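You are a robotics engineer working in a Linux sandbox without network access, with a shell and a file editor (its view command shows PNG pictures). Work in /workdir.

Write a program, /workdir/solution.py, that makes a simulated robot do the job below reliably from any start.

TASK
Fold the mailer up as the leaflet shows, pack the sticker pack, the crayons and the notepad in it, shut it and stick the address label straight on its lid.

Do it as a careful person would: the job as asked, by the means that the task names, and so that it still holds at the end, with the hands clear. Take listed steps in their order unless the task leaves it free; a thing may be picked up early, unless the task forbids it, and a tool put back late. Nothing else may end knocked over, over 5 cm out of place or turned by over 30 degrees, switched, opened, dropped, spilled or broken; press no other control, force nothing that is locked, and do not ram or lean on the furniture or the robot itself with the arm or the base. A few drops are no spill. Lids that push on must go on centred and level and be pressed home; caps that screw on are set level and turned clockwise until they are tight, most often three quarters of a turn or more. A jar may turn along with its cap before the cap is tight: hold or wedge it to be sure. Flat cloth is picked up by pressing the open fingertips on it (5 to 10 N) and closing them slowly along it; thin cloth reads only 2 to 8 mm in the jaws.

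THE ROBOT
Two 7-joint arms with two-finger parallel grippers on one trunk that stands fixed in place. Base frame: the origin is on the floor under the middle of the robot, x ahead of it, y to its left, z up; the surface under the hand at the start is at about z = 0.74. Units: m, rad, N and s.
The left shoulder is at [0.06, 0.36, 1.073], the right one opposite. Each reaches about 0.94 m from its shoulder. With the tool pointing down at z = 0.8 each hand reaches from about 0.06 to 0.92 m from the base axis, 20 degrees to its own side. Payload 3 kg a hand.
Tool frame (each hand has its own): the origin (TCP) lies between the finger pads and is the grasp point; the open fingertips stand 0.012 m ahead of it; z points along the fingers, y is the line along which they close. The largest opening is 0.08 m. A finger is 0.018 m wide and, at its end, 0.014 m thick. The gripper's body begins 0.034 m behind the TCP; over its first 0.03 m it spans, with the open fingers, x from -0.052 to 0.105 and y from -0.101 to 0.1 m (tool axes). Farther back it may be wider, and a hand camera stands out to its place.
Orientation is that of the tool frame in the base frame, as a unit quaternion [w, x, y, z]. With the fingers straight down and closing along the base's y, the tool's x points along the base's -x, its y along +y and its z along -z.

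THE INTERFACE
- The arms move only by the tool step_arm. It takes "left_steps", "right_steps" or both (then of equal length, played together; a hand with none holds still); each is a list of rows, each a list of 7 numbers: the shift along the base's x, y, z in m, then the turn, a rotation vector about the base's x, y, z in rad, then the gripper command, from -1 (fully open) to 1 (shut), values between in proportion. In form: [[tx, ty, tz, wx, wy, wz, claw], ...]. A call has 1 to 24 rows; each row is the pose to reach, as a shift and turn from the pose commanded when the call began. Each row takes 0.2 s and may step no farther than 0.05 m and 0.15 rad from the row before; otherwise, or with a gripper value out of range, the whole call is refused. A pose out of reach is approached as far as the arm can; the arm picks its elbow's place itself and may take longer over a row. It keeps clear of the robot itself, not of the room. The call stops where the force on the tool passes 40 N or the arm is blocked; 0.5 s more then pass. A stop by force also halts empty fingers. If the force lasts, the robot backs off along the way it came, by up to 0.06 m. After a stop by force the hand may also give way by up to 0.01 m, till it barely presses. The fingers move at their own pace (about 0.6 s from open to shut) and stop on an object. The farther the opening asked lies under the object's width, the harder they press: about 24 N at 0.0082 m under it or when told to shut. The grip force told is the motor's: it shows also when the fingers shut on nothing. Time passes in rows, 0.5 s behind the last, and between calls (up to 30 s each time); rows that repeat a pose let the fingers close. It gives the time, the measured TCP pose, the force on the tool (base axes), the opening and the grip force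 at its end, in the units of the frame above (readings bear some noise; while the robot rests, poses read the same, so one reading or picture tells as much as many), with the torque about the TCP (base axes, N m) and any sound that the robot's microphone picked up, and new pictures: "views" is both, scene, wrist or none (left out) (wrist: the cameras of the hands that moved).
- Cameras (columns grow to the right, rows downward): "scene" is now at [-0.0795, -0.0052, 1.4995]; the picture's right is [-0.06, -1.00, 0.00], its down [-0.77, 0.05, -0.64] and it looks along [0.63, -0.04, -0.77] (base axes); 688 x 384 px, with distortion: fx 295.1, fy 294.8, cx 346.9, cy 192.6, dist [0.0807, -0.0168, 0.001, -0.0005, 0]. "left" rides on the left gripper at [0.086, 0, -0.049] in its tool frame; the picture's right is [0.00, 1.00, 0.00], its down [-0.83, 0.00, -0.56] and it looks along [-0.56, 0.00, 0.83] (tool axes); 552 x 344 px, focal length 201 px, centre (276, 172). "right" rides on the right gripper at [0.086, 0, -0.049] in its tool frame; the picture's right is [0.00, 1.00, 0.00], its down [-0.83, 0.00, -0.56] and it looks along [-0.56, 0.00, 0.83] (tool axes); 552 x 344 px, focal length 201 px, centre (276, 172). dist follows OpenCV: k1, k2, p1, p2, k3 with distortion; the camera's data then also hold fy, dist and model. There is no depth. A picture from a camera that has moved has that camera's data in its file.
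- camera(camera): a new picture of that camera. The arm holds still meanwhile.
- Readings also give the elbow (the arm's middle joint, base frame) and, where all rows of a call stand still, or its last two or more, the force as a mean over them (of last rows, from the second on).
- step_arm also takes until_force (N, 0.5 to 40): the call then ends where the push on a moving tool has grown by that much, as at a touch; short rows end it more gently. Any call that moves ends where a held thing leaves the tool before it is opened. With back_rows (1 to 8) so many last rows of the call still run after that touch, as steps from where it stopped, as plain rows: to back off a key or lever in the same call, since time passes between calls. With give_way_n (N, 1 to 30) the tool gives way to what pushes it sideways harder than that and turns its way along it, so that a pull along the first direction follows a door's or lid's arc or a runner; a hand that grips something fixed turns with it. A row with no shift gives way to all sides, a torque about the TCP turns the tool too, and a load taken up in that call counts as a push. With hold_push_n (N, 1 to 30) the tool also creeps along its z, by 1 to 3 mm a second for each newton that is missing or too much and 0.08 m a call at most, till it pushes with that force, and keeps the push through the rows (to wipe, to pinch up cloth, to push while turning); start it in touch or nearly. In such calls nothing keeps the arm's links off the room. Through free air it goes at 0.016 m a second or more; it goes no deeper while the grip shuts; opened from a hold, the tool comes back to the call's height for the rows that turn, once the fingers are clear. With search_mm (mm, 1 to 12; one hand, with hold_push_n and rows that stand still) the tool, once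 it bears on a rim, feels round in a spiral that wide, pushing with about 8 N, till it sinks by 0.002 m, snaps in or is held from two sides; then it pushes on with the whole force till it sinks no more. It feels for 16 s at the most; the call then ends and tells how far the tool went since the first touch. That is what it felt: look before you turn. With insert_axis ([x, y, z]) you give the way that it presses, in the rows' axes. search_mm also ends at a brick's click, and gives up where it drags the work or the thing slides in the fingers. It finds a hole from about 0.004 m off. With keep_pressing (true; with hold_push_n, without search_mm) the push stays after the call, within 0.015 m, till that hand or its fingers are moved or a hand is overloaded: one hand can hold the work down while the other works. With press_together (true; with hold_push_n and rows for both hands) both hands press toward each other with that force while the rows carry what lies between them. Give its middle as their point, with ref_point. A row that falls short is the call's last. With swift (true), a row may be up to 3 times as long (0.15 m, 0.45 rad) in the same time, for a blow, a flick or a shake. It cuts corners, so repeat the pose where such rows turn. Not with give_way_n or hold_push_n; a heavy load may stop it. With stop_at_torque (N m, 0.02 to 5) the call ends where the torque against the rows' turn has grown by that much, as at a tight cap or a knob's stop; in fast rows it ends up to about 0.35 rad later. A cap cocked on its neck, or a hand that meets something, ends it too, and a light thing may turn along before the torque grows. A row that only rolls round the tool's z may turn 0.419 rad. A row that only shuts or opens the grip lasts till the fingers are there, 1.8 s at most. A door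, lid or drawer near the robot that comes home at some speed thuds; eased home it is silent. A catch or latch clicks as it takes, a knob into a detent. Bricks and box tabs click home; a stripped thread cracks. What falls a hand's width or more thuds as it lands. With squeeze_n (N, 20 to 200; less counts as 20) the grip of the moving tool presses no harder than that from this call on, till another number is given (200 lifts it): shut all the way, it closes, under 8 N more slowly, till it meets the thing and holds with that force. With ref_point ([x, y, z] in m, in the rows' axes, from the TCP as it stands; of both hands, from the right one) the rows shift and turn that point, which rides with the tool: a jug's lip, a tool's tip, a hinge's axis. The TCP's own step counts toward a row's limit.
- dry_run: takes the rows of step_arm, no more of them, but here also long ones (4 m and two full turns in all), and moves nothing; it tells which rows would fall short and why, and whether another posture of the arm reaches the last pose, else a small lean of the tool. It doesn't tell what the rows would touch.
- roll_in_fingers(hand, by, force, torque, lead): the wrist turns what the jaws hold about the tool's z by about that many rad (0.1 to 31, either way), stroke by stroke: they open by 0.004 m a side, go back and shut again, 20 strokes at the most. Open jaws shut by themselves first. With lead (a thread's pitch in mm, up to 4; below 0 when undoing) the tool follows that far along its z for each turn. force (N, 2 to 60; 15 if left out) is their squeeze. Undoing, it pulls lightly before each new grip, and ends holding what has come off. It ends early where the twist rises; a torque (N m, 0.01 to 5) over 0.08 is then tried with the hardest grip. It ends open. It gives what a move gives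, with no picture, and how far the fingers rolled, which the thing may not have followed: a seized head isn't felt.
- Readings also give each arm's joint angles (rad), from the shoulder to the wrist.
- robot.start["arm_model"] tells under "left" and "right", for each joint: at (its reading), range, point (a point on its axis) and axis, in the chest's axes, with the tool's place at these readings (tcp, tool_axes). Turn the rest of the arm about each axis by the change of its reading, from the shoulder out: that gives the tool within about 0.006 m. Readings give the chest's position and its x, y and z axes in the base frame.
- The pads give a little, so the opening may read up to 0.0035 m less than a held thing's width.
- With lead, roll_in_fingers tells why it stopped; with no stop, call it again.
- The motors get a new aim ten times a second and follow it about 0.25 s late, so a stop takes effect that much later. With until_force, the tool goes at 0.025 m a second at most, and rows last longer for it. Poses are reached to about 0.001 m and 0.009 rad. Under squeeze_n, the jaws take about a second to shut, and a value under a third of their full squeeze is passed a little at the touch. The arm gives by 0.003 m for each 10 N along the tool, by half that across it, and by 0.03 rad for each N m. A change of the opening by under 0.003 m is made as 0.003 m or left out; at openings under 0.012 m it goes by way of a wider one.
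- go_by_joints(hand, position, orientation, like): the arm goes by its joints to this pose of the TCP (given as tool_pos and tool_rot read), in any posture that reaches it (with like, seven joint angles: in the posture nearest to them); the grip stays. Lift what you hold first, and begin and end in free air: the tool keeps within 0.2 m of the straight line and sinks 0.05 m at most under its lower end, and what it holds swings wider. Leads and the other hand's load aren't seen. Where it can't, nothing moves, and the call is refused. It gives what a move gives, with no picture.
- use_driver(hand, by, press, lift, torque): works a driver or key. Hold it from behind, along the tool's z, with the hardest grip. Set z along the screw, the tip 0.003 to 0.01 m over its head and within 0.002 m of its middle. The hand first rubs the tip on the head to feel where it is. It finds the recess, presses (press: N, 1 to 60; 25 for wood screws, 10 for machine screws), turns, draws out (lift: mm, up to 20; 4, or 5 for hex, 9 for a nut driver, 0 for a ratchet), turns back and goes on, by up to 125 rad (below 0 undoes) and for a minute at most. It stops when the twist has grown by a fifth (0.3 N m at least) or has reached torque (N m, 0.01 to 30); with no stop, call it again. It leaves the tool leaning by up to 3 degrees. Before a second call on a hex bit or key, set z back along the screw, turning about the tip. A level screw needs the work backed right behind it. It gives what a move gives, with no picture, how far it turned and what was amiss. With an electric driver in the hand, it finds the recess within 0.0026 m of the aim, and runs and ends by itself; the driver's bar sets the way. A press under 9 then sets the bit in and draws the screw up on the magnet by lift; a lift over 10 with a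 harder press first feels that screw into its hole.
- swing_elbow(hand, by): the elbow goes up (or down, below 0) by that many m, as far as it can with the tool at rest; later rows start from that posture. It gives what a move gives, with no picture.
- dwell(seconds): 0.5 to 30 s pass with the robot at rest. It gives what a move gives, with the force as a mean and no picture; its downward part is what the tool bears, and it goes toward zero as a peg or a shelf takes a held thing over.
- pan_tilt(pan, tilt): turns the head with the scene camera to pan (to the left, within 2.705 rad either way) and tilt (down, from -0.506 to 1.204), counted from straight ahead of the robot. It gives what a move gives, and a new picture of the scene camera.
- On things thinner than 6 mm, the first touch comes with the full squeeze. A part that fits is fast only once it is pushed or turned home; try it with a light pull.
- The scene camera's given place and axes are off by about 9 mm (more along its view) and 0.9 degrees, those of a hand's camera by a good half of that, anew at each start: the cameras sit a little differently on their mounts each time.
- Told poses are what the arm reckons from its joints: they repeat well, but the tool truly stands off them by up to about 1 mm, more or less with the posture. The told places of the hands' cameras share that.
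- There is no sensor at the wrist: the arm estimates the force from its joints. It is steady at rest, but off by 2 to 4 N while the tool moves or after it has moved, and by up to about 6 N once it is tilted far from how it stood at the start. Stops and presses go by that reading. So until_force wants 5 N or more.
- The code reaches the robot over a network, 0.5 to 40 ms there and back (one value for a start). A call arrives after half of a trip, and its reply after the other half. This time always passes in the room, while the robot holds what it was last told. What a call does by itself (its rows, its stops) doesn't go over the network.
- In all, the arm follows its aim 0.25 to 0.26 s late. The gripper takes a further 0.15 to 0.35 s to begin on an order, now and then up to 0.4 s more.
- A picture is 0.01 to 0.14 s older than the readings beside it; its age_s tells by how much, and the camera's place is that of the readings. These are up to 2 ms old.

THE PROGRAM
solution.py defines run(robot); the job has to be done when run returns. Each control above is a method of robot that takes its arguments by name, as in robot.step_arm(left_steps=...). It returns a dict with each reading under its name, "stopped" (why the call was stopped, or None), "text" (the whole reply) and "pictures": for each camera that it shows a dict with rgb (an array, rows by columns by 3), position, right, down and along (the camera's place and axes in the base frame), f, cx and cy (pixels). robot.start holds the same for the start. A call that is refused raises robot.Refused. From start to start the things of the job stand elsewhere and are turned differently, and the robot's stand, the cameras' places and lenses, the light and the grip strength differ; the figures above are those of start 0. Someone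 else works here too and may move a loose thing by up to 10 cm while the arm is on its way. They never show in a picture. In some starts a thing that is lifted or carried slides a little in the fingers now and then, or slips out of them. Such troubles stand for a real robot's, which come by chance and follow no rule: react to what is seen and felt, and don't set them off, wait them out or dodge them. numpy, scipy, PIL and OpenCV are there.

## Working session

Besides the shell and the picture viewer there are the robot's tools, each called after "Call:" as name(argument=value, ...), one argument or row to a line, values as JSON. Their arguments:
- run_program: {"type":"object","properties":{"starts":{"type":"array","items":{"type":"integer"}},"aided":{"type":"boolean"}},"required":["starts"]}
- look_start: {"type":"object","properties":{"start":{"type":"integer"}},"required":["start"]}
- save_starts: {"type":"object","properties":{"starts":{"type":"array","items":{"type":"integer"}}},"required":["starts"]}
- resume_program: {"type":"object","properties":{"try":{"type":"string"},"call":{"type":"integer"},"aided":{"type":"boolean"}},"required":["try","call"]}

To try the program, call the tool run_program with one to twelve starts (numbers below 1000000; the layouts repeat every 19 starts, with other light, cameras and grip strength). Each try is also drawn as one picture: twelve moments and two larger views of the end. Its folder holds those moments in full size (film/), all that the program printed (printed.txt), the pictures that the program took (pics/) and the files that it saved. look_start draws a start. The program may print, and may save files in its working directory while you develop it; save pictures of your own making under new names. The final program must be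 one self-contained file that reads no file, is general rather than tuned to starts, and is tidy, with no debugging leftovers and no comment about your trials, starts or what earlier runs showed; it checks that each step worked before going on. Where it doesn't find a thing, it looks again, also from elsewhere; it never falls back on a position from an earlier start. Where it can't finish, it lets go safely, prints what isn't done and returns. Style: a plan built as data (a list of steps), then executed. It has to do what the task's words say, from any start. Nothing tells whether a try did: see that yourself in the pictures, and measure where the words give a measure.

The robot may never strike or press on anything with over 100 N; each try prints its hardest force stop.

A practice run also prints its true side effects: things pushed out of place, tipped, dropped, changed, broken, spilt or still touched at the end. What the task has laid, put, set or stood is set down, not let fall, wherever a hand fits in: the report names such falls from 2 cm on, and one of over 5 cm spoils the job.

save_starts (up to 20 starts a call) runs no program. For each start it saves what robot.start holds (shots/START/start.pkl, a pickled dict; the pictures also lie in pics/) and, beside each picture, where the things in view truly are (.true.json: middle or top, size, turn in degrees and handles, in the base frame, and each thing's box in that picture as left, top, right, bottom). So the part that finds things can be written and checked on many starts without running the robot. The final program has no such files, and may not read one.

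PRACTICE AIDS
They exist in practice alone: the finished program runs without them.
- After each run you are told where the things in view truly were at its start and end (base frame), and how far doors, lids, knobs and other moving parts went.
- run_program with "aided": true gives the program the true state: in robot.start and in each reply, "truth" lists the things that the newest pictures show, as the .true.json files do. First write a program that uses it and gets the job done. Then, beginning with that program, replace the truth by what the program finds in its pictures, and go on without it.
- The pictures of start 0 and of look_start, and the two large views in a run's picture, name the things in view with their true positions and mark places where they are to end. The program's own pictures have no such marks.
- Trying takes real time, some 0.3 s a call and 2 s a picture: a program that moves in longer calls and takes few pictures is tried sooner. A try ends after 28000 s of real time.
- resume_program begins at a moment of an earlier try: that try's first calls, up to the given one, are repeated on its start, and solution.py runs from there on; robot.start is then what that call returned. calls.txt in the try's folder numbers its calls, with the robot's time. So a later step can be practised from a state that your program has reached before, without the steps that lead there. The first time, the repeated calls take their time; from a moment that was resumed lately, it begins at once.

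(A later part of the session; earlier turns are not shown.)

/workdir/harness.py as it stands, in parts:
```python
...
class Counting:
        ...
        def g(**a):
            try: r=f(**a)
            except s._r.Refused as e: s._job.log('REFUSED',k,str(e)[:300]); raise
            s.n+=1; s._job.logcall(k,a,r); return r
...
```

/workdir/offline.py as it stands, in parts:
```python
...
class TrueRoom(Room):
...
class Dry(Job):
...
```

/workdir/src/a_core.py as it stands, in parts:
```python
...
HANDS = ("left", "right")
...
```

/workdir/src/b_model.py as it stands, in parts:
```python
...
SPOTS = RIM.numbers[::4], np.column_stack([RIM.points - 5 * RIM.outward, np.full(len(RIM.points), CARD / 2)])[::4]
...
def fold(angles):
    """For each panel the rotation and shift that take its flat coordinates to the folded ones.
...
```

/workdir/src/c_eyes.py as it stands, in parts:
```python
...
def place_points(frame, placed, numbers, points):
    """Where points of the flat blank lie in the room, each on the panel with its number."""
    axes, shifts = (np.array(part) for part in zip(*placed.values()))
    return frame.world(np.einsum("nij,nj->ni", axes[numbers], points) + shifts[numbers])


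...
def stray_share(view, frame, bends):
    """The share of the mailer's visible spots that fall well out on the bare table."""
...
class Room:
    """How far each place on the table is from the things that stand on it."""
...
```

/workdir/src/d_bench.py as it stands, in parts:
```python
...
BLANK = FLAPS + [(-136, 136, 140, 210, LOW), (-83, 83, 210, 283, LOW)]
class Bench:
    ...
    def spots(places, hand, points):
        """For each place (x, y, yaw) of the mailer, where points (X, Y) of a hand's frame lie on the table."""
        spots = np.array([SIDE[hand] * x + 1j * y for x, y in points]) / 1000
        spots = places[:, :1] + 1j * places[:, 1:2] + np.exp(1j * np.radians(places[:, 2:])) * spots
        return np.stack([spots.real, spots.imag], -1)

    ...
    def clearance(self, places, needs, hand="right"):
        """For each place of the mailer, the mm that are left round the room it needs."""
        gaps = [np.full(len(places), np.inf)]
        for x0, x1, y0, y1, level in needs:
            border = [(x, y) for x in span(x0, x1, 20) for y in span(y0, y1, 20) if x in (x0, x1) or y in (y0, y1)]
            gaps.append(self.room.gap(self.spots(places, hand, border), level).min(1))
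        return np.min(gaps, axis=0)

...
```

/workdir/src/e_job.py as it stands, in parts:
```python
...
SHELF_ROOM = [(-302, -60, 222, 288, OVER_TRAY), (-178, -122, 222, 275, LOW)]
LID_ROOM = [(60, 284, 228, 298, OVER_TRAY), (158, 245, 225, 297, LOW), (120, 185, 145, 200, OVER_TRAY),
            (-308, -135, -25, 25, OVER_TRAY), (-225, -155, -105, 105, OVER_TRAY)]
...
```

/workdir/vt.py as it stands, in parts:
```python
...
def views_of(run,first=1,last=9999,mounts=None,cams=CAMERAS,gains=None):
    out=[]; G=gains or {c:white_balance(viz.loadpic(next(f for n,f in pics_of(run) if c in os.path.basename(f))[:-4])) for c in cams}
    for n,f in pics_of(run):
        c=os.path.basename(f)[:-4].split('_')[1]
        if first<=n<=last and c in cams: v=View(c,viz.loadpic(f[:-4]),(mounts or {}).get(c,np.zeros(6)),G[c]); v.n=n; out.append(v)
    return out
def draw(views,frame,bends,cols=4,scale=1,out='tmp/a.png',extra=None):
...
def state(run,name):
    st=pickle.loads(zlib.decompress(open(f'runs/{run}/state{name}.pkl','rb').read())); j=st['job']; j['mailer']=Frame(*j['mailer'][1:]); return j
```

```bash
cd /workdir && for s in 0 1 11; do echo "### $s"; sed -n '/^== 6/,/^== 8/p' runs/056_start$s/full.txt | grep -v '^      q' | grep 'roller\|roll_side\|==' | cut -c1-150; done; sed -n '/^== 10/,/AGAIN/p' runs/056_start0/full.txt | grep -v '^      q' | cut -c1-150
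```

```text
### 0
== 6 roll the left side over the ears (call 181, t=293)
200 t=322 roller:1140 l -202,49,167 F 1,0,-2 o15.2 | r 66,-58,38 F 1,-2,11 o2.8 g24  
201 t=324 roller:1140 l -225,-7,68 F -2,0,-1 o29.5 | r 66,-58,38 F 1,-3,11 o2.8 g23  
202 t=330 roller:1140 l -97,-5,52 F -2,-1,5 o65.4 | r 69,-58,38 F 4,-4,11 o2.8 g24  
203 t=331 roller:1140 l -95,-6,20 F 1,-0,1 o65.7 | r 68,-58,38 F 3,-3,11 o2.8 g24  
204 t=334 roller:1140 l -95,-6,22 F -0,-3,5 o9.3 g16 | r 65,-58,38 F -4,-2,8 o2.8 g24  
205 t=336 roller:1140 l -95,-5,19 F -2,-4,17 o9.3 g18 | r 65,-58,38 F -4,-2,9 o2.8 g24  heard: click, click
206 t=337 roller:1140 l -95,-5,19 F 0,-1,3 o9.3 g17 | r 65,-58,38 F -3,-2,10 o2.8 g24  
207 t=338 roller:1140 l -95,-6,20 F -1,-1,0 o30.4 | r 65,-58,38 F -3,-3,10 o2.8 g24  
208 t=340 roll_side:1159 l -230,-6,150 F 1,-1,-0 o59.8 | r 66,-58,38 F -2,-2,8 o2.8 g24  
== 7 roll the right side over the ears (call 212, t=343)
243 t=379 roller:1140 l -80,-58,33 F -2,0,4 o2.8 g24 | r 181,-17,113 F -1,-0,-1 o54.6  
244 t=381 roller:1140 l -80,-58,33 F -1,0,4 o2.8 g24 | r 226,-6,68 F -0,-1,0 o30.4  
245 t=386 roller:1140 l -81,-58,33 F -4,-0,4 o2.8 g24 | r 98,-6,51 F 2,0,3 o65.4  
246 t=388 roller:1140 l -80,-58,33 F -3,-0,4 o2.8 g24 | r 94,-6,21 F -2,0,2 o65.4  
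247 t=391 roller:1140 l -78,-58,33 F 4,1,2 o2.8 g24 | r 93,-6,23 F -4,-2,5 o16.1 g16  
248 t=393 roller:1140 l -78,-58,33 F 3,0,2 o2.8 g24 | r 96,-5,16 F 1,-0,10 o9.3 g20  heard: click, click
249 t=394 roller:1140 l -79,-59,33 F -1,-1,5 o2.8 g24 | r 95,-6,17 F 1,2,-2 o9.3 g20  
250 t=395 roller:1140 l -80,-59,33 F -0,-0,3 o2.8 g24 | r 95,-6,20 F -0,2,-1 o30.4  
251 t=397 roll_side:1159 l -80,-59,33 F -1,0,2 o2.8 g24 | r 230,-6,150 F -2,1,-1 o60.5  
== 8 stand the box clear of the tray (call 255, t=400)
### 1
== 6 roll the left side over the ears (call 191, t=296)
209 t=324 roller:1140 l -202,48,167 F -0,-1,-0 o15.1 | r 66,-58,38 F -2,1,7 o2.9 g27  
210 t=326 roller:1140 l -225,-5,68 F -0,-1,-1 o30.2 | r 67,-58,38 F -1,0,8 o2.9 g27  
211 t=331 roller:1140 l -97,-5,52 F -2,0,4 o65.0 | r 68,-58,37 F 0,0,7 o2.9 g27  
212 t=333 roller:1140 l -94,-6,20 F 1,-3,1 o65.3 | r 68,-58,37 F -0,1,6 o2.9 g26  
213 t=337 roller:1140 l -96,-6,21 F -1,-0,6 o9.1 g16 | r 65,-58,38 F -4,1,6 o2.9 g27  
214 t=339 roller:1140 l -95,-5,19 F -3,-4,18 o9.4 g17 | r 65,-58,38 F -4,2,4 o2.9 g28  heard: click, click
215 t=340 roller:1140 l -95,-6,19 F -1,3,2 o9.1 g27 | r 65,-59,38 F -3,1,6 o2.9 g28  
216 t=341 roller:1140 l -95,-6,20 F -0,1,-1 o30.2 | r 66,-58,37 F -4,0,6 o2.9 g27  
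217 t=343 roll_side:1159 l -230,-6,150 F 1,0,-0 o60.2 | r 66,-58,37 F -0,-1,9 o2.9 g27  
== 7 roll the right side over the ears (call 221, t=346)
250 t=380 roller:1140 l -80,-57,34 F -0,0,8 o2.9 g27 | r 181,-17,113 F -2,0,-0 o54.7  
251 t=382 roller:1140 l -80,-57,34 F -1,1,7 o2.9 g27 | r 225,-6,68 F -1,0,0 o29.5  
252 t=388 roller:1140 l -80,-57,34 F -2,1,8 o2.9 g27 | r 98,-6,51 F 0,-1,3 o65.3  
253 t=390 roller:1140 l -80,-57,34 F -2,1,9 o2.9 g27 | r 95,-6,20 F -3,-0,4 o65.5  
254 t=393 roller:1140 l -78,-58,33 F 3,1,7 o2.6 g27 | r 94,-6,22 F -5,-1,2 o18.0 g15  
255 t=395 roller:1140 l -78,-58,33 F 2,1,8 o2.9 g27 | r 93,-5,20 F 0,-6,17 o17.0 g15  
256 t=396 roller:1140 l -78,-58,33 F 3,2,5 o2.9 g27 | r 95,-4,17 F 1,-7,19 o15.4 g15  
257 t=398 roller:1140 l -78,-58,33 F 1,0,7 o2.9 g27 | r 94,-4,17 F -2,-1,-1 o14.9 g8  
258 t=399 roller:1140 l -78,-58,33 F 2,2,4 o2.9 g27 | r 94,-4,17 F 2,-3,23 o14.6 g16  
259 t=401 roller:1140 l -78,-58,33 F 2,2,4 o2.9 g27 | r 94,-4,17 F 3,-6,27 o14.9 g6  
260 t=402 roller:1140 l -78,-58,33 F 2,2,4 o2.9 g27 | r 94,-3,17 F 3,-4,24 o14.4 g16  
261 t=404 roller:1140 l -78,-58,33 F 1,1,7 o2.9 g27 | r 94,-3,17 F 3,-3,26 o14.4 g15  
262 t=405 roller:1140 l -80,-58,33 F -2,-0,7 o2.9 g27 | r 96,-6,18 F 2,3,-1 o9.1 g27  
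263 t=406 roller:1140 l -79,-58,33 F -2,-2,7 o2.6 g27 | r 95,-5,20 F -1,2,-2 o30.2  
264 t=409 roller:1140 l -79,-58,33 F 0,-0,6 o2.9 g27 | r 94,-6,95 F -1,-1,-1 o79.9  
== 7 roll the right side over the ears (call 274, t=420, AGAIN)
288 t=432 roller:1140 l -79,-56,34 F -0,-1,7 o2.9 g27 | r 259,-30,165 F 0,0,1 o79.9  
289 t=434 roller:1140 l -79,-56,34 F -0,1,6 o2.9 g27 | r 94,-6,96 F 0,1,0 o79.9  
290 t=437 roller:1140 l -85,-57,34 F -12,-3,10 o2.9 g27 | r 105,-3,24 F 23,5,13 o69.1 g12  
291 t=440 roller:1140 l -81,-56,34 F -4,-1,7 o2.9 g27 | r 95,-6,20 F -1,-0,2 o38.4  
292 t=442 roller:1140 l -81,-56,34 F -4,1,9 o2.9 g27 | r 93,-5,17 F -2,1,12 o2.9 g21  
293 t=443 roller:1140 l -80,-56,34 F -4,2,9 o2.9 g27 | r 93,-4,16 F -1,-2,20 o2.9 g16  
294 t=446 roller:1140 l -80,-57,34 F -3,-1,9 o2.9 g27 | r 93,-5,17 F -1,0,2 o12.7  
295 t=447 roller:1140 l -79,-56,34 F -1,0,8 o2.9 g27 | r 94,-4,10 F -2,-1,8 o2.6 g27  
296 t=449 roller:1140 l -79,-57,34 F -1,-1,6 o2.9 g27 | r 94,-6,7 F -2,-1,7 o12.2  
297 t=450 roller:1140 l -79,-56,34 F -0,-1,8 o2.9 g27 | r 95,-5,7 F -0,-1,7 o10.6 g3  
298 t=452 roller:1140 l -79,-57,34 F 1,-0,4 o2.9 g27 | r 95,-5,7 F 1,-2,12 o2.9 g16  
299 t=454 roller:1140 l -79,-57,34 F -3,-2,9 o2.9 g27 | r 96,-6,16 F 0,1,-4 o2.9 g27  
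300 t=455 roller:1140 l -79,-57,34 F -1,-1,9 o2.9 g27 | r 95,-6,21 F -1,1,-1 o29.8  
301 t=458 roller:1140 l -79,-57,34 F -1,-1,7 o2.9 g28 | r 94,-6,95 F 0,-1,-1 o79.7  
302 t=460 roll_side:1159 l -79,-57,34 F -2,-1,9 o2.9 g26 | r 231,-6,150 F -4,0,1 o59.8  
### 11
== 6 roll the left side over the ears (call 176, t=281)
194 t=310 roller:1140 l -202,48,168 F -0,2,2 o15.0 | r 66,-59,38 F 0,-2,9 o2.7 g34  
195 t=312 roller:1140 l -226,-6,68 F -1,0,1 o29.9 | r 66,-59,38 F -2,-3,9 o2.7 g34  
196 t=318 roller:1140 l -97,-6,51 F -1,0,5 o64.9 | r 67,-58,38 F 3,-2,8 o2.7 g34  
197 t=319 roller:1140 l -93,-6,21 F -1,-0,2 o64.9 | r 67,-58,38 F 0,-1,8 o2.7 g34  
198 t=322 roller:1140 l -94,-6,22 F 2,-1,7 o11.9 g14 | r 64,-59,38 F -5,1,4 o2.7 g34  
199 t=324 roller:1140 l -95,-6,21 F -2,-7,24 o9.2 g21 | r 64,-59,38 F -3,1,6 o2.7 g34  heard: click, click
200 t=325 roller:1140 l -95,-6,21 F 0,-2,9 o9.2 g35 | r 65,-59,38 F -2,0,7 o2.7 g34  
201 t=327 roller:1140 l -95,-6,20 F 1,-1,0 o30.3 | r 65,-59,38 F -1,0,7 o2.7 g34  
202 t=328 roll_side:1159 l -230,-7,150 F -0,0,0 o59.8 | r 65,-59,38 F 2,-2,10 o2.7 g34  
== 7 roll the right side over the ears (call 206, t=332)
236 t=367 roller:1140 l -80,-58,34 F -2,-1,10 o2.7 g34 | r 180,-18,113 F -1,-1,0 o54.4  
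237 t=369 roller:1140 l -79,-58,34 F -3,-2,11 o2.7 g34 | r 225,-6,68 F 1,-2,2 o30.3  
238 t=374 roller:1140 l -80,-59,34 F -3,-2,10 o2.7 g34 | r 97,-6,51 F -0,0,5 o65.3  
239 t=376 roller:1140 l -80,-59,34 F -3,-2,10 o2.7 g34 | r 94,-6,20 F -3,-1,4 o65.3  
240 t=379 roller:1140 l -78,-58,34 F 1,-2,11 o2.7 g34 | r 93,-6,22 F -4,-3,6 o18.0 g17  
241 t=381 roller:1140 l -78,-58,34 F 3,1,8 o2.7 g34 | r 93,-6,22 F 1,-8,26 o17.0 g19  
242 t=382 roller:1140 l -78,-58,34 F 3,1,8 o2.7 g34 | r 93,-6,20 F -2,-8,30 o17.3 g19  
243 t=385 roller:1140 l -79,-59,34 F -2,-0,8 o2.7 g34 | r 95,-6,20 F 3,-0,2 o9.2 g22  
244 t=387 roller:1140 l -79,-59,34 F -2,1,8 o2.7 g34 | r 94,-5,17 F 7,-4,28 o10.9 g20  
245 t=389 roller:1140 l -79,-59,34 F -2,1,8 o2.7 g34 | r 94,-5,17 F 7,-6,31 o13.3  
246 t=390 roller:1140 l -79,-59,34 F -2,1,8 o2.7 g34 | r 95,-5,17 F 5,-8,32 o10.9 g15  
247 t=391 roller:1140 l -79,-59,34 F -2,1,8 o2.7 g34 | r 95,-5,17 F 5,-8,35 o10.5 g17  
248 t=392 roller:1140 l -80,-59,34 F -4,-0,8 o2.7 g34 | r 95,-6,17 F 2,0,-1 o9.2 g26  
249 t=393 roller:1140 l -80,-59,34 F -2,1,8 o2.7 g33 | r 95,-6,20 F 0,-1,-1 o30.3  
250 t=396 roller:1140 l -79,-59,34 F -2,0,9 o2.7 g34 | r 94,-6,95 F -1,-2,-1 o79.9  
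== 7 roll the right side over the ears (call 260, t=409, AGAIN)
274 t=420 roller:1140 l -79,-57,34 F -2,-2,12 o2.7 g34 | r 260,-29,165 F 1,-2,2 o79.9  
275 t=422 roller:1140 l -79,-57,34 F -0,1,10 o2.7 g34 | r 94,-6,95 F 2,-1,-1 o79.9  
276 t=425 roller:1140 l -78,-57,34 F -1,0,11 o2.7 g34 | r 94,-6,20 F 0,1,2 o64.9  
277 t=428 roller:1140 l -79,-57,34 F -3,-0,10 o2.7 g34 | r 96,-6,20 F 1,-0,-0 o9.2 g22  
278 t=430 roller:1140 l -79,-57,34 F -3,1,9 o2.7 g34 | r 96,-5,20 F 5,-7,21 o9.2 g22  heard: click, click
279 t=431 roller:1140 l -79,-57,34 F -3,-0,10 o2.7 g33 | r 96,-6,20 F 2,1,2 o9.2 g34  
280 t=432 roller:1140 l -79,-57,34 F -3,-1,12 o2.7 g34 | r 95,-6,20 F -1,-3,0 o30.3  
281 t=435 roll_side:1159 l -79,-57,34 F -3,-3,13 o2.7 g34 | r 229,-6,150 F -0,-1,0 o60.2  
== 8 stand the box clear of the tray (call 286, t=439)
== 10 pack the crayons (call 291, t=436)
  crayons err 1,-1,-9 y1
294 t=438 pick_item:1183 l -440,119,142 F -1,-1,2 o62.9 | r 327,-22,201 F 1,1,0 o80.0  
295 t=439 pick_item:1183 l -450,152,132 F -2,-2,-1 o60.1 | r 327,-22,201 F 1,1,1 o80.0  
  crayons err 0,0,-9 y0
297 t=440 pick_item:1188 l -450,151,47 F -2,-1,1 o60.1 | r 327,-22,201 F 1,1,0 o80.0  
298 t=442 pick_item:1189 l -449,151,14 F 0,-0,1 o60.1 | r 327,-22,200 F 1,2,0 o80.0  
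299 t=443 pick_item:1190 l -449,151,14 F -0,-1,1 o36.0 | r 327,-22,200 F 0,1,0 o80.0  
  TROUBLE the crayons is not between the fingers
300 t=445 back_off:1350 l -452,135,102 F -2,-0,-2 o36.0 | r 327,-22,200 F -0,1,0 o80.0  
301 t=447 go_by_joints retire:719 l -421,-85,250 F -3,1,-1 o36.0 | r 327,-22,201 F 1,2,1 o80.0  
302 t=448 retire:721 l -371,-81,200 F -1,-3,-1 o79.7 | r 333,-22,200 F 0,2,-0 o80.0  
303 t=449 retire:721 l -371,-81,200 F -1,-3,-1 o79.7 | r 333,-22,200 F -0,2,0 o80.0  
  #306 t=449 at 0.474,-0.106,-5 [0.93] BW:89 L:10 || M[-0,-0,1 y-0.3 t0] LWT=81 RIWn=96 RWT=84 stic[39,3,11 y-90 t0]
== 10 pack the crayons (call 306, t=449, AGAIN)
```

```bash
cd /workdir && sed -n '/^== 13/,$p' runs/056_start11/full.txt | grep -v '^      q' | cut -c1-130 | head -20; cat > tmp/s1.py <<'PY'
exec(open('vt.py').read())
j=state('056_start11','13')
V=views_of('056_start11',383,386,j['mounts'],gains=j['gains'])
print(j['bends'])
print([(v.n,v.camera,round(stray_share(v,j['mailer'],j['bends']),3)) for v in V])
draw(V,j['mailer'],j['bends'],cols=2,extra=place_points(j['mailer'],fold(j['bends']),*SPOTS))
PY
python3 tmp/s1.py
```

```text
== 13 tuck the lid's wings in (call 376, t=532)
377 t=534 approach:802 l -287,-35,191 F -0,1,0 o69.7 | r 289,2,191 F -1,0,-1 o70.0  
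      # 378 M[1,1,1 y-0.1 t0] cray[-41,0,12 y-89 t0] LIWn=97 LWT=82 RIWn=99 RWT=80 note[39,1,28 y-89 t0] stic[39,1,11 y-90 t0]
379 t=536 approach:802 l -245,6,184 F -1,-0,-0 o59.8 | r 247,25,183 F -1,-1,-2 o59.8  
      # 380 M[1,1,1 y-0.1 t0] cray[-41,0,12 y-89 t0] LIWn=97 LWT=82 RIWn=99 RWT=80 note[39,1,28 y-89 t0] stic[39,1,11 y-90 t0]
381 t=537 approach:802 l -205,47,175 F -1,0,1 o50.3 | r 205,47,175 F 1,-2,-1 o50.3  
      # 382 M[1,1,1 y-0.1 t0] bw~90 cray[-41,0,12 y-89 t0] LIWn=97 LWT=82 L=8 RIWn=99 RWT=80 note[39,1,28 y-89 t0] stic[39,1,11 y-
  TROUBLE the mailer is no longer where it was
386 t=538 back_off:1350 l -246,47,255 F -0,1,1 o50.3 | r 205,47,175 F -1,-1,-0 o50.3  
      # 387 M[1,1,1 y-0.1 t0] cray[-41,0,12 y-89 t0] LWT=82 L=8 RIWn=99 RWT=80 note[39,1,28 y-89 t0] stic[39,1,11 y-90 t0]
388 t=540 back_off:1350 l -246,47,255 F -1,1,2 o50.3 | r 246,47,255 F -1,-2,-3 o50.3  
      # 389 M[1,1,1 y-0.1 t0] cray[-41,0,12 y-89 t0] LIWn=97 LWT=82 RIWn=99 RWT=80 note[39,1,28 y-89 t0] stic[39,1,11 y-90 t0]
390 t=543 go_by_joints retire:719 l -375,-82,250 F 1,-0,2 o50.3 | r 246,47,255 F -1,-2,-1 o50.3  
391 t=545 go_by_joints retire:719 l -374,-82,250 F 0,0,3 o50.3 | r 383,-18,250 F -1,-1,1 o50.3  
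392 t=546 retire:721 l -325,-78,200 F -0,-0,1 o79.9 | r 333,-22,200 F -0,-1,0 o79.9  
      # 393 M[1,1,1 y-0.1 t0] cray[-41,0,12 y-89 t0] LIWn=97 LWT=82 RIWn=99 RWT=80 note[39,1,28 y-89 t0] stic[39,1,11 y-90 t0]
394 t=547 retire:721 l -325,-78,200 F -0,-0,1 o79.9 | r 333,-22,200 F -0,-1,0 o79.9  
      # 395 M[1,1,1 y-0.1 t0] cray[-41,0,12 y-89 t0] LIWn=97 LWT=82 RIWn=99 RWT=80 note[39,1,28 y-89 t0] stic[39,1,11 y-90 t0]
  #398 t=547 at 0.471,-0.046,-5 [0.96] BW:89 L:8 || M[0,1,1 y-0.2 t0] cray[-41,0,12 y-89 t0] LIWn=97 LWT=82 RIWn=99 RWT=80 note[39
== 13 tuck the lid's wings in (call 398, t=547, AGAIN)
{'back wall': 88.87711000679614, 'lid': 8.138063863327794, 'front wall': 90, 'base': 0, 'right back ear': 90, 'right front ear': 90, 'left back ear': 90, 'left front ear': 90, 'left outer wall': 86.93100245768285, 'left wall top': 84, 'left inner wall': 96, 'right outer wall': 87.45500921211666, 'right wall top': 84, 'right inner wall': 96}
[(383, 'scene', np.float64(0.0)), (384, 'left', np.float64(0.094)), (385, 'right', np.float64(0.094))]
```

View /workdir/tmp/a.png

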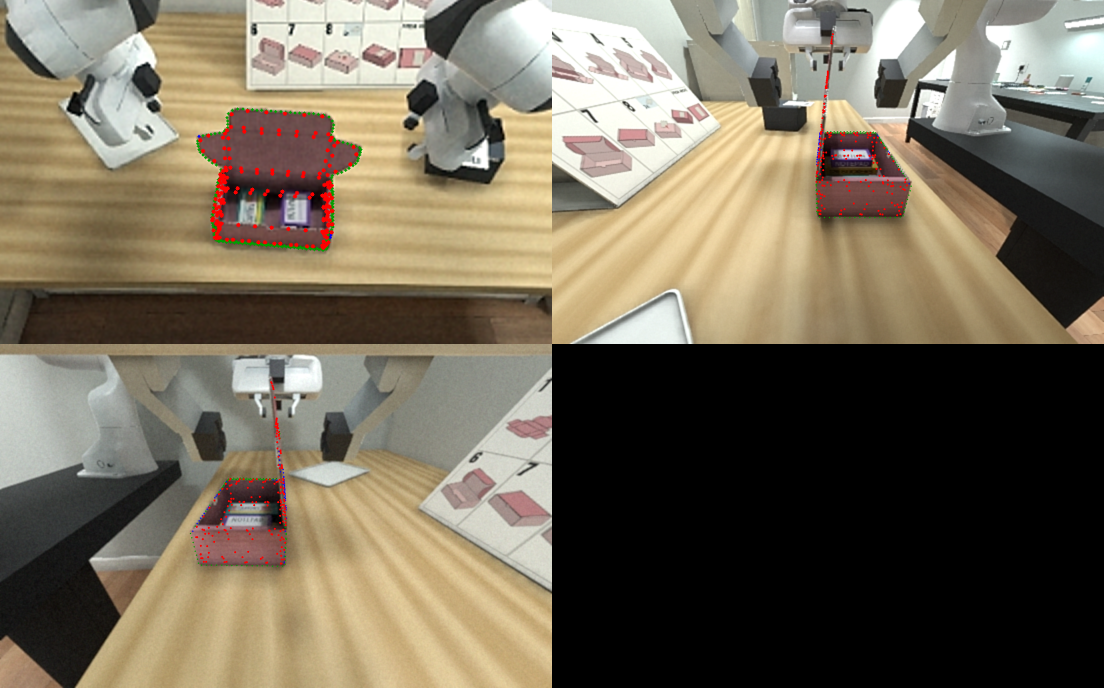

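```bash
cd /workdir && sed -n '/^== 3/,/AGAIN/p' runs/056_start14/full.txt | cut -c1-330 | head -34; ls runs/056_start14/film
```

```text
== 3 fold up the back wall (call 77, t=114)
78 t=116 approach:802 l -399,40,200 F 2,-2,-1 o80.0 | r 270,19,167 F 0,0,-2 o75.6  
      q [ 0.6 -0.4 -0.4  2.8 -0.2  0.7 -0.3] [ 0.5 -0.4 -0.7  2.9 -0.4  0.6 -0.9]
79 t=117 approach:802 l -399,40,200 F 2,-1,-1 o80.0 | r 209,4,134 F -0,1,-0 o72.8  
      q [ 0.6 -0.4 -0.4  2.8 -0.2  0.7 -0.3] [ 0.6 -0.3 -0.7  2.9 -0.4  0.5 -1.1]
80 t=118 approach:802 l -399,40,200 F 0,-1,-3 o80.0 | r 188,0,123 F 1,0,-2 o69.7  
      q [ 0.6 -0.4 -0.4  2.8 -0.2  0.7 -0.3] [ 0.7 -0.3 -0.7  2.9 -0.4  0.5 -1.2]
84 t=120 press:932 l -399,40,200 F 1,-1,-2 o80.0 | r 188,-0,8 F -0,-0,-2 o69.7  
      q [ 0.6 -0.4 -0.4  2.8 -0.2  0.7 -0.3] [ 0.6  0.3 -0.2  2.8  1.1  0.1 -2.3]
85 t=122 press:933 l -399,40,200 F 2,-1,-1 o80.0 | r 188,0,3 F 0,-1,17 o69.5  
      q [ 0.6 -0.4 -0.4  2.8 -0.2  0.7 -0.3] [ 0.5  0.3 -0.2  2.8  1.1  0.1 -2.3]
86 t=123 raise_back_wall:1009 l -285,130,176 F -0,0,-2 o47.9 | r 188,0,3 F -1,-2,18 o69.5  
      q [ 0.9  0.  -0.5  2.5  0.5  0.6 -0.5] [ 0.5  0.3 -0.2  2.8  1.1  0.1 -2.3]
87 t=124 raise_back_wall:1009 l -172,220,152 F 0,-2,-0 o16.0 | r 188,0,3 F -1,-1,17 o69.5  
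      q [ 0.8  0.4 -0.4  2.   1.1  0.8 -0.5] [ 0.5  0.3 -0.2  2.8  1.1  0.1 -2.3]
88 t=126 raise_back_wall:1009 l -116,266,31 F 1,-0,-0 o0.0 g33 | r 188,0,3 F -0,-2,19 o69.5  
      q [ 0.7  0.8 -0.2  1.7  1.4  0.8 -0.6] [ 0.5  0.3 -0.2  2.8  1.1  0.1 -2.3]
89 t=127 raise_back_wall:1010 l -72,268,32 F -7,3,2 o0.0 g32 | r 188,0,3 F -1,-2,21 o69.5  
      q [ 0.7  0.9 -0.2  1.6  1.4  0.7 -0.5] [ 0.5  0.3 -0.2  2.8  1.1  0.1 -2.3]
90 t=133 raise_back_wall:1012 l -55,92,197 F 0,1,-1 o0.0 g32 | r 188,0,3 F -0,-1,19 o69.5  
      q [ 0.9  0.2 -0.2  2.2  1.3  0.6 -0.3] [ 0.5  0.3 -0.2  2.8  1.1  0.1 -2.3]
91 t=134 raise_back_wall:1012 l -15,40,181 F -1,9,-2 o0.0 g32 | r 188,-0,3 F 0,-2,18 o69.7  the right forearm leant on something, up to 10 N
      q [ 0.9  0.4 -0.2  2.   0.9  1.   0.2] [ 0.5  0.3 -0.2  2.8  1.1  0.1 -2.3]
92 t=135 raise_back_wall:1012 l -10,31,172 F -3,10,1 o0.0 g32 | r 188,-1,3 F 1,-2,21 o69.7  left hand out of reach, approached as far as the arm can: row 2 (row 2: the arm would meet the other arm; short by 0.009 m and 0.052 rad) the right forearm lean
      q [ 1.   0.4 -0.2  2.   0.9  1.   0.2] [ 0.5  0.3 -0.2  2.8  1.1  0.1 -2.3]
  TROUBLE a move was stopped: it fell short
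93 t=138 back_off:1349 l -11,36,173 F 1,5,-2 o29.6 | r 188,-1,3 F 0,-2,20 o69.7  the right forearm leant on something, up to 13 N
      q [ 1.   0.4 -0.2  2.   0.9  1.   0.2] [ 0.5  0.3 -0.2  2.8  1.1  0.1 -2.3]
94 t=139 back_off:1350 l -42,64,244 F 0,-2,-2 o30.0 | r 188,-1,3 F -0,-4,21 o69.7  the right forearm leant on something, up to 9 N
      q [ 0.9  0.3 -0.3  1.9  0.7  1.2  0.3] [ 0.5  0.3 -0.2  2.8  1.1  0.1 -2.3]
95 t=141 back_off:1350 l -42,64,244 F -1,-1,-1 o30.0 | r 188,0,88 F -0,-3,-2 o69.7  
      q [ 0.9  0.3 -0.3  1.9  0.8  1.2  0.3] [ 1.  -0.1 -1.   2.9 -0.4  0.3 -1.2]
96 t=143 go_by_joints retire:719 l -449,41,250 F 1,0,-1 o30.0 | r 188,0,88 F -1,-2,-2 o69.7  
      q [ 0.5 -0.5 -0.4  2.7 -0.3  0.9 -0.4] [ 1.  -0.1 -1.   2.9 -0.4  0.3 -1.2]
00_0s.png
01_9s.png
02_16s.png
03_32s.png
04_42s.png
05_60s.png
06_67s.png
07_104s.png
08_114s.png
09_133s.png
10_148s.png
11_167s.png
```

View /workdir/runs/056_start14/film.png

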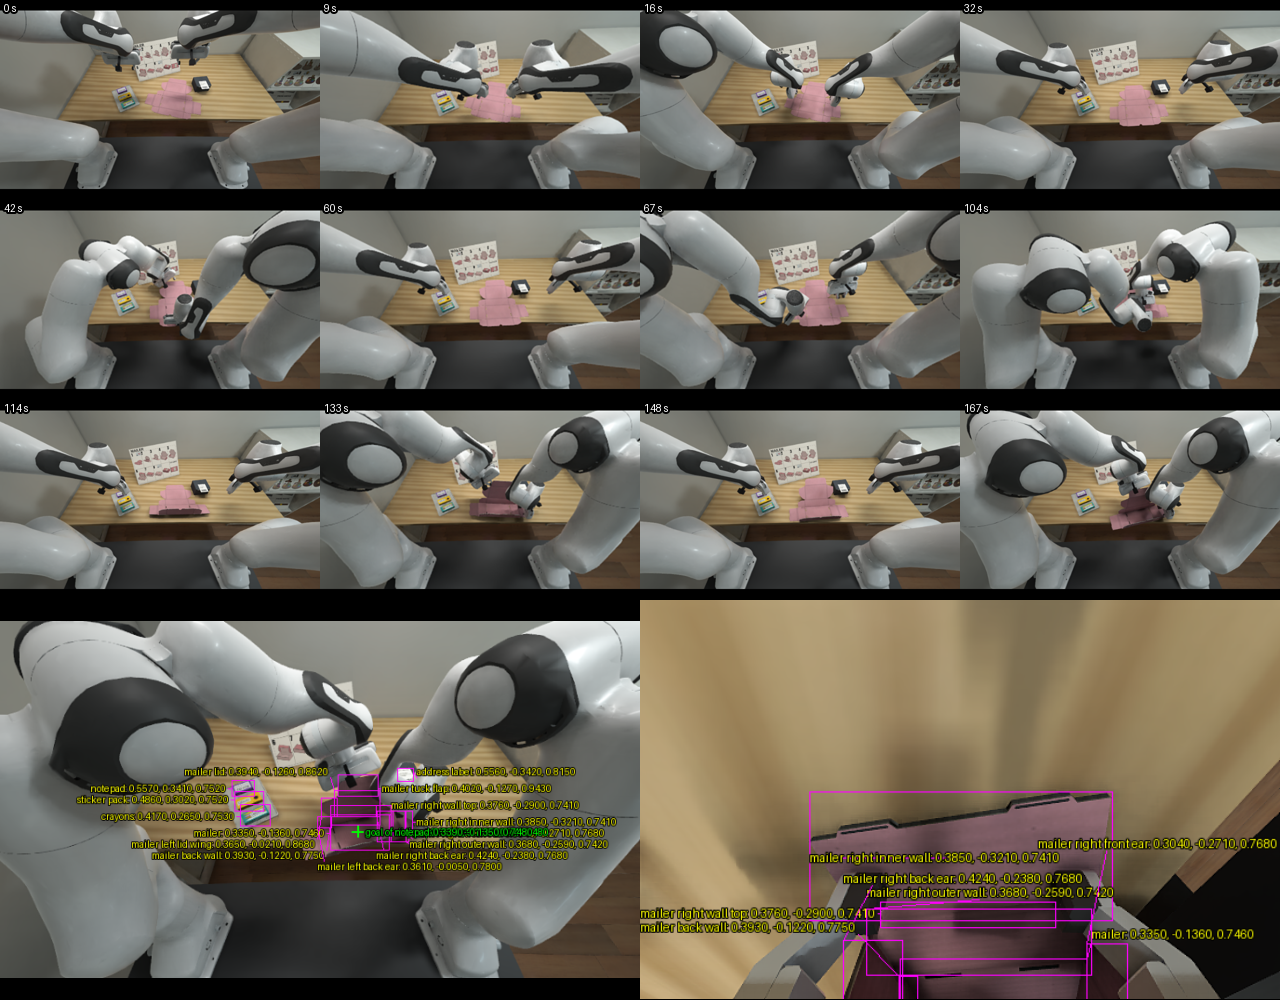

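```bash
cd /workdir && cat > tmp/s2.py <<'PY'
exec(open('vt.py').read())
ims=[]
for run,s in (('056_start14',14),('055_start7',7),('053_start5',5),('056_start0',0)):
    f=glob.glob(f'runs/{run}/state01.pkl')+glob.glob(f'runs/{run}/stateEND.pkl')
    st=pickle.loads(zlib.decompress(open(f[0],'rb').read()))
    d=Dry(s); true=TrueRoom(d.obst,d.edge); real=Room.__new__(Room); real.gaps=[g.astype(float) for g in st['gaps']]
    x=d.edge+.088; ys=np.arange(-.2,.07,.02); P=np.array([[x,y,-90] for y in ys])
    print(run,'y   ',np.round(ys*100).astype(int))
    for nm,room in (('true',true),('real',real)):
        d.room=room
        for h in HANDS: print('  ',nm,h[0],'   ',np.round(d.clearance(P,LID_ROOM,h)).astype(int))
        print('  ',nm,'blank',np.round(d.clearance(P,BLANK+SHELF_ROOM)).astype(int))
    for h in HANDS: print('   holder',h[0],np.round(1000*np.linalg.norm(d.spots(P,h,[(188,0)])[:,0]-d.arms.chains[h].points[1,:2],axis=1)).astype(int))
    im=np.stack([(true.gaps[0]<0)*255,(real.gaps[0]<0)*255,(real.gaps[1]<0)*255],-1).astype(np.uint8)[::-1,::-1]; ims.append(im)
cv2.imwrite('tmp/a.png',np.vstack([np.hstack(ims[:2]),np.hstack(ims[2:])]))
PY
python3 tmp/s2.py
```

```text
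056_start14 y    [-20 -18 -16 -14 -12 -10  -8  -6  -4  -2   0   2   4   6]
   true l     [ 32  32  28  28  28  28  28  28  37  45  28  11  -9 -18]
   true r     [-57 -56 -56 -56 -56 -54 -52 -52 -48 -32 -12  11  29  49]
   true blank [-58 -39 -20   4  24  43  36  13  -4 -18 -36 -48 -59 -68]
   real l     [ 24  24  24  24  16   8   8   8   8   8   8   8   5 -16]
   real r     [-58 -58 -58 -62 -62 -62 -60 -60 -40 -23  -4  20  40  60]
   real blank [-49 -30 -12  12  16  16  16  16   8 -12 -25 -37 -41 -41]
   holder l [489 474 460 445 432 418 406 394 382 371 361 352 344 337]
   holder r [319 318 318 319 322 326 331 337 344 352 361 371 382 393]
055_start7 y    [-20 -18 -16 -14 -12 -10  -8  -6  -4  -2   0   2   4   6]
   true l     [ -4   4   6  -4 -20 -24 -28 -32 -37 -41 -39 -39 -40 -41]
   true r     [-41 -30 -32 -28 -28 -28  -8  13  32  52  56  56  56  56]
   true blank [  4  11  29  49  36  20  -4 -25 -45 -45 -45 -47 -62 -80]
   real l     [ -8 -11  -8   5 -16 -28 -29 -32 -36 -40 -39 -36 -37 -39]
   real r     [-56 -53 -58 -49 -30 -14   8  25  44  44  49  57  63  68]
   real blank [ 11  28  39  44  44  28   8 -16 -36 -37 -37 -39 -56 -72]
   holder l [523 509 496 482 470 458 446 435 425 415 406 398 391 385]
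   holder r [369 368 368 369 372 375 379 385 391 398 406 415 425 435]
053_start5 y    [-20 -18 -16 -14 -12 -10  -8  -6  -4  -2   0   2   4   6]
   true l     [  6  13   9  -9 -23 -37 -51 -54 -54 -54 -51 -48 -37 -20]
   true r     [-25 -23 -23  -6  14  33  52  56  56  56  56  56  56  56]
   true blank [ 38  56  51  37  23   9  -6 -20 -34 -48 -54 -68 -74 -76]
   real l     [ -8   5  16   8 -14 -28 -41 -43 -44 -44 -46 -44 -29  -8]
   real r     [-42 -32 -17   4  20  37  52  52  57  62  68  74  80  86]
   real blank [ 40  48  59  44  28  16   8  -8 -25 -39 -45 -53 -63 -69]
   holder l [458 442 427 411 396 382 368 354 342 330 318 308 299 290]
   holder r [269 268 268 270 273 277 283 290 299 308 318 330 342 354]
056_start0 y    [-20 -18 -16 -14 -12 -10  -8  -6  -4  -2   0   2   4   6]
   true l     [  8   8   8  16  -8 -22 -36 -53 -68 -74 -79 -77 -71 -75]
   true r     [-32 -32 -28 -28 -28  -8  16  36  56  60  60  60  60  60]
   true blank [ 32  52  52  56  62  43  24   8 -13 -32 -48 -67 -76 -80]
   real l     [ -4   5  20  28   8 -14 -28 -41 -56 -67 -73 -65 -52 -65]
   real r     [-61 -61 -45 -34 -20   4  24  44  64  84  91  94  96 100]
   real blank [ 41  46  55  67  73  54  35  21   4 -16 -35 -52 -69 -73]
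   holder l [489 474 460 445 432 418 406 394 382 371 361 352 344 337]
   holder r [319 318 318 320 322 326 331 337 344 353 362 372 382 394]
```

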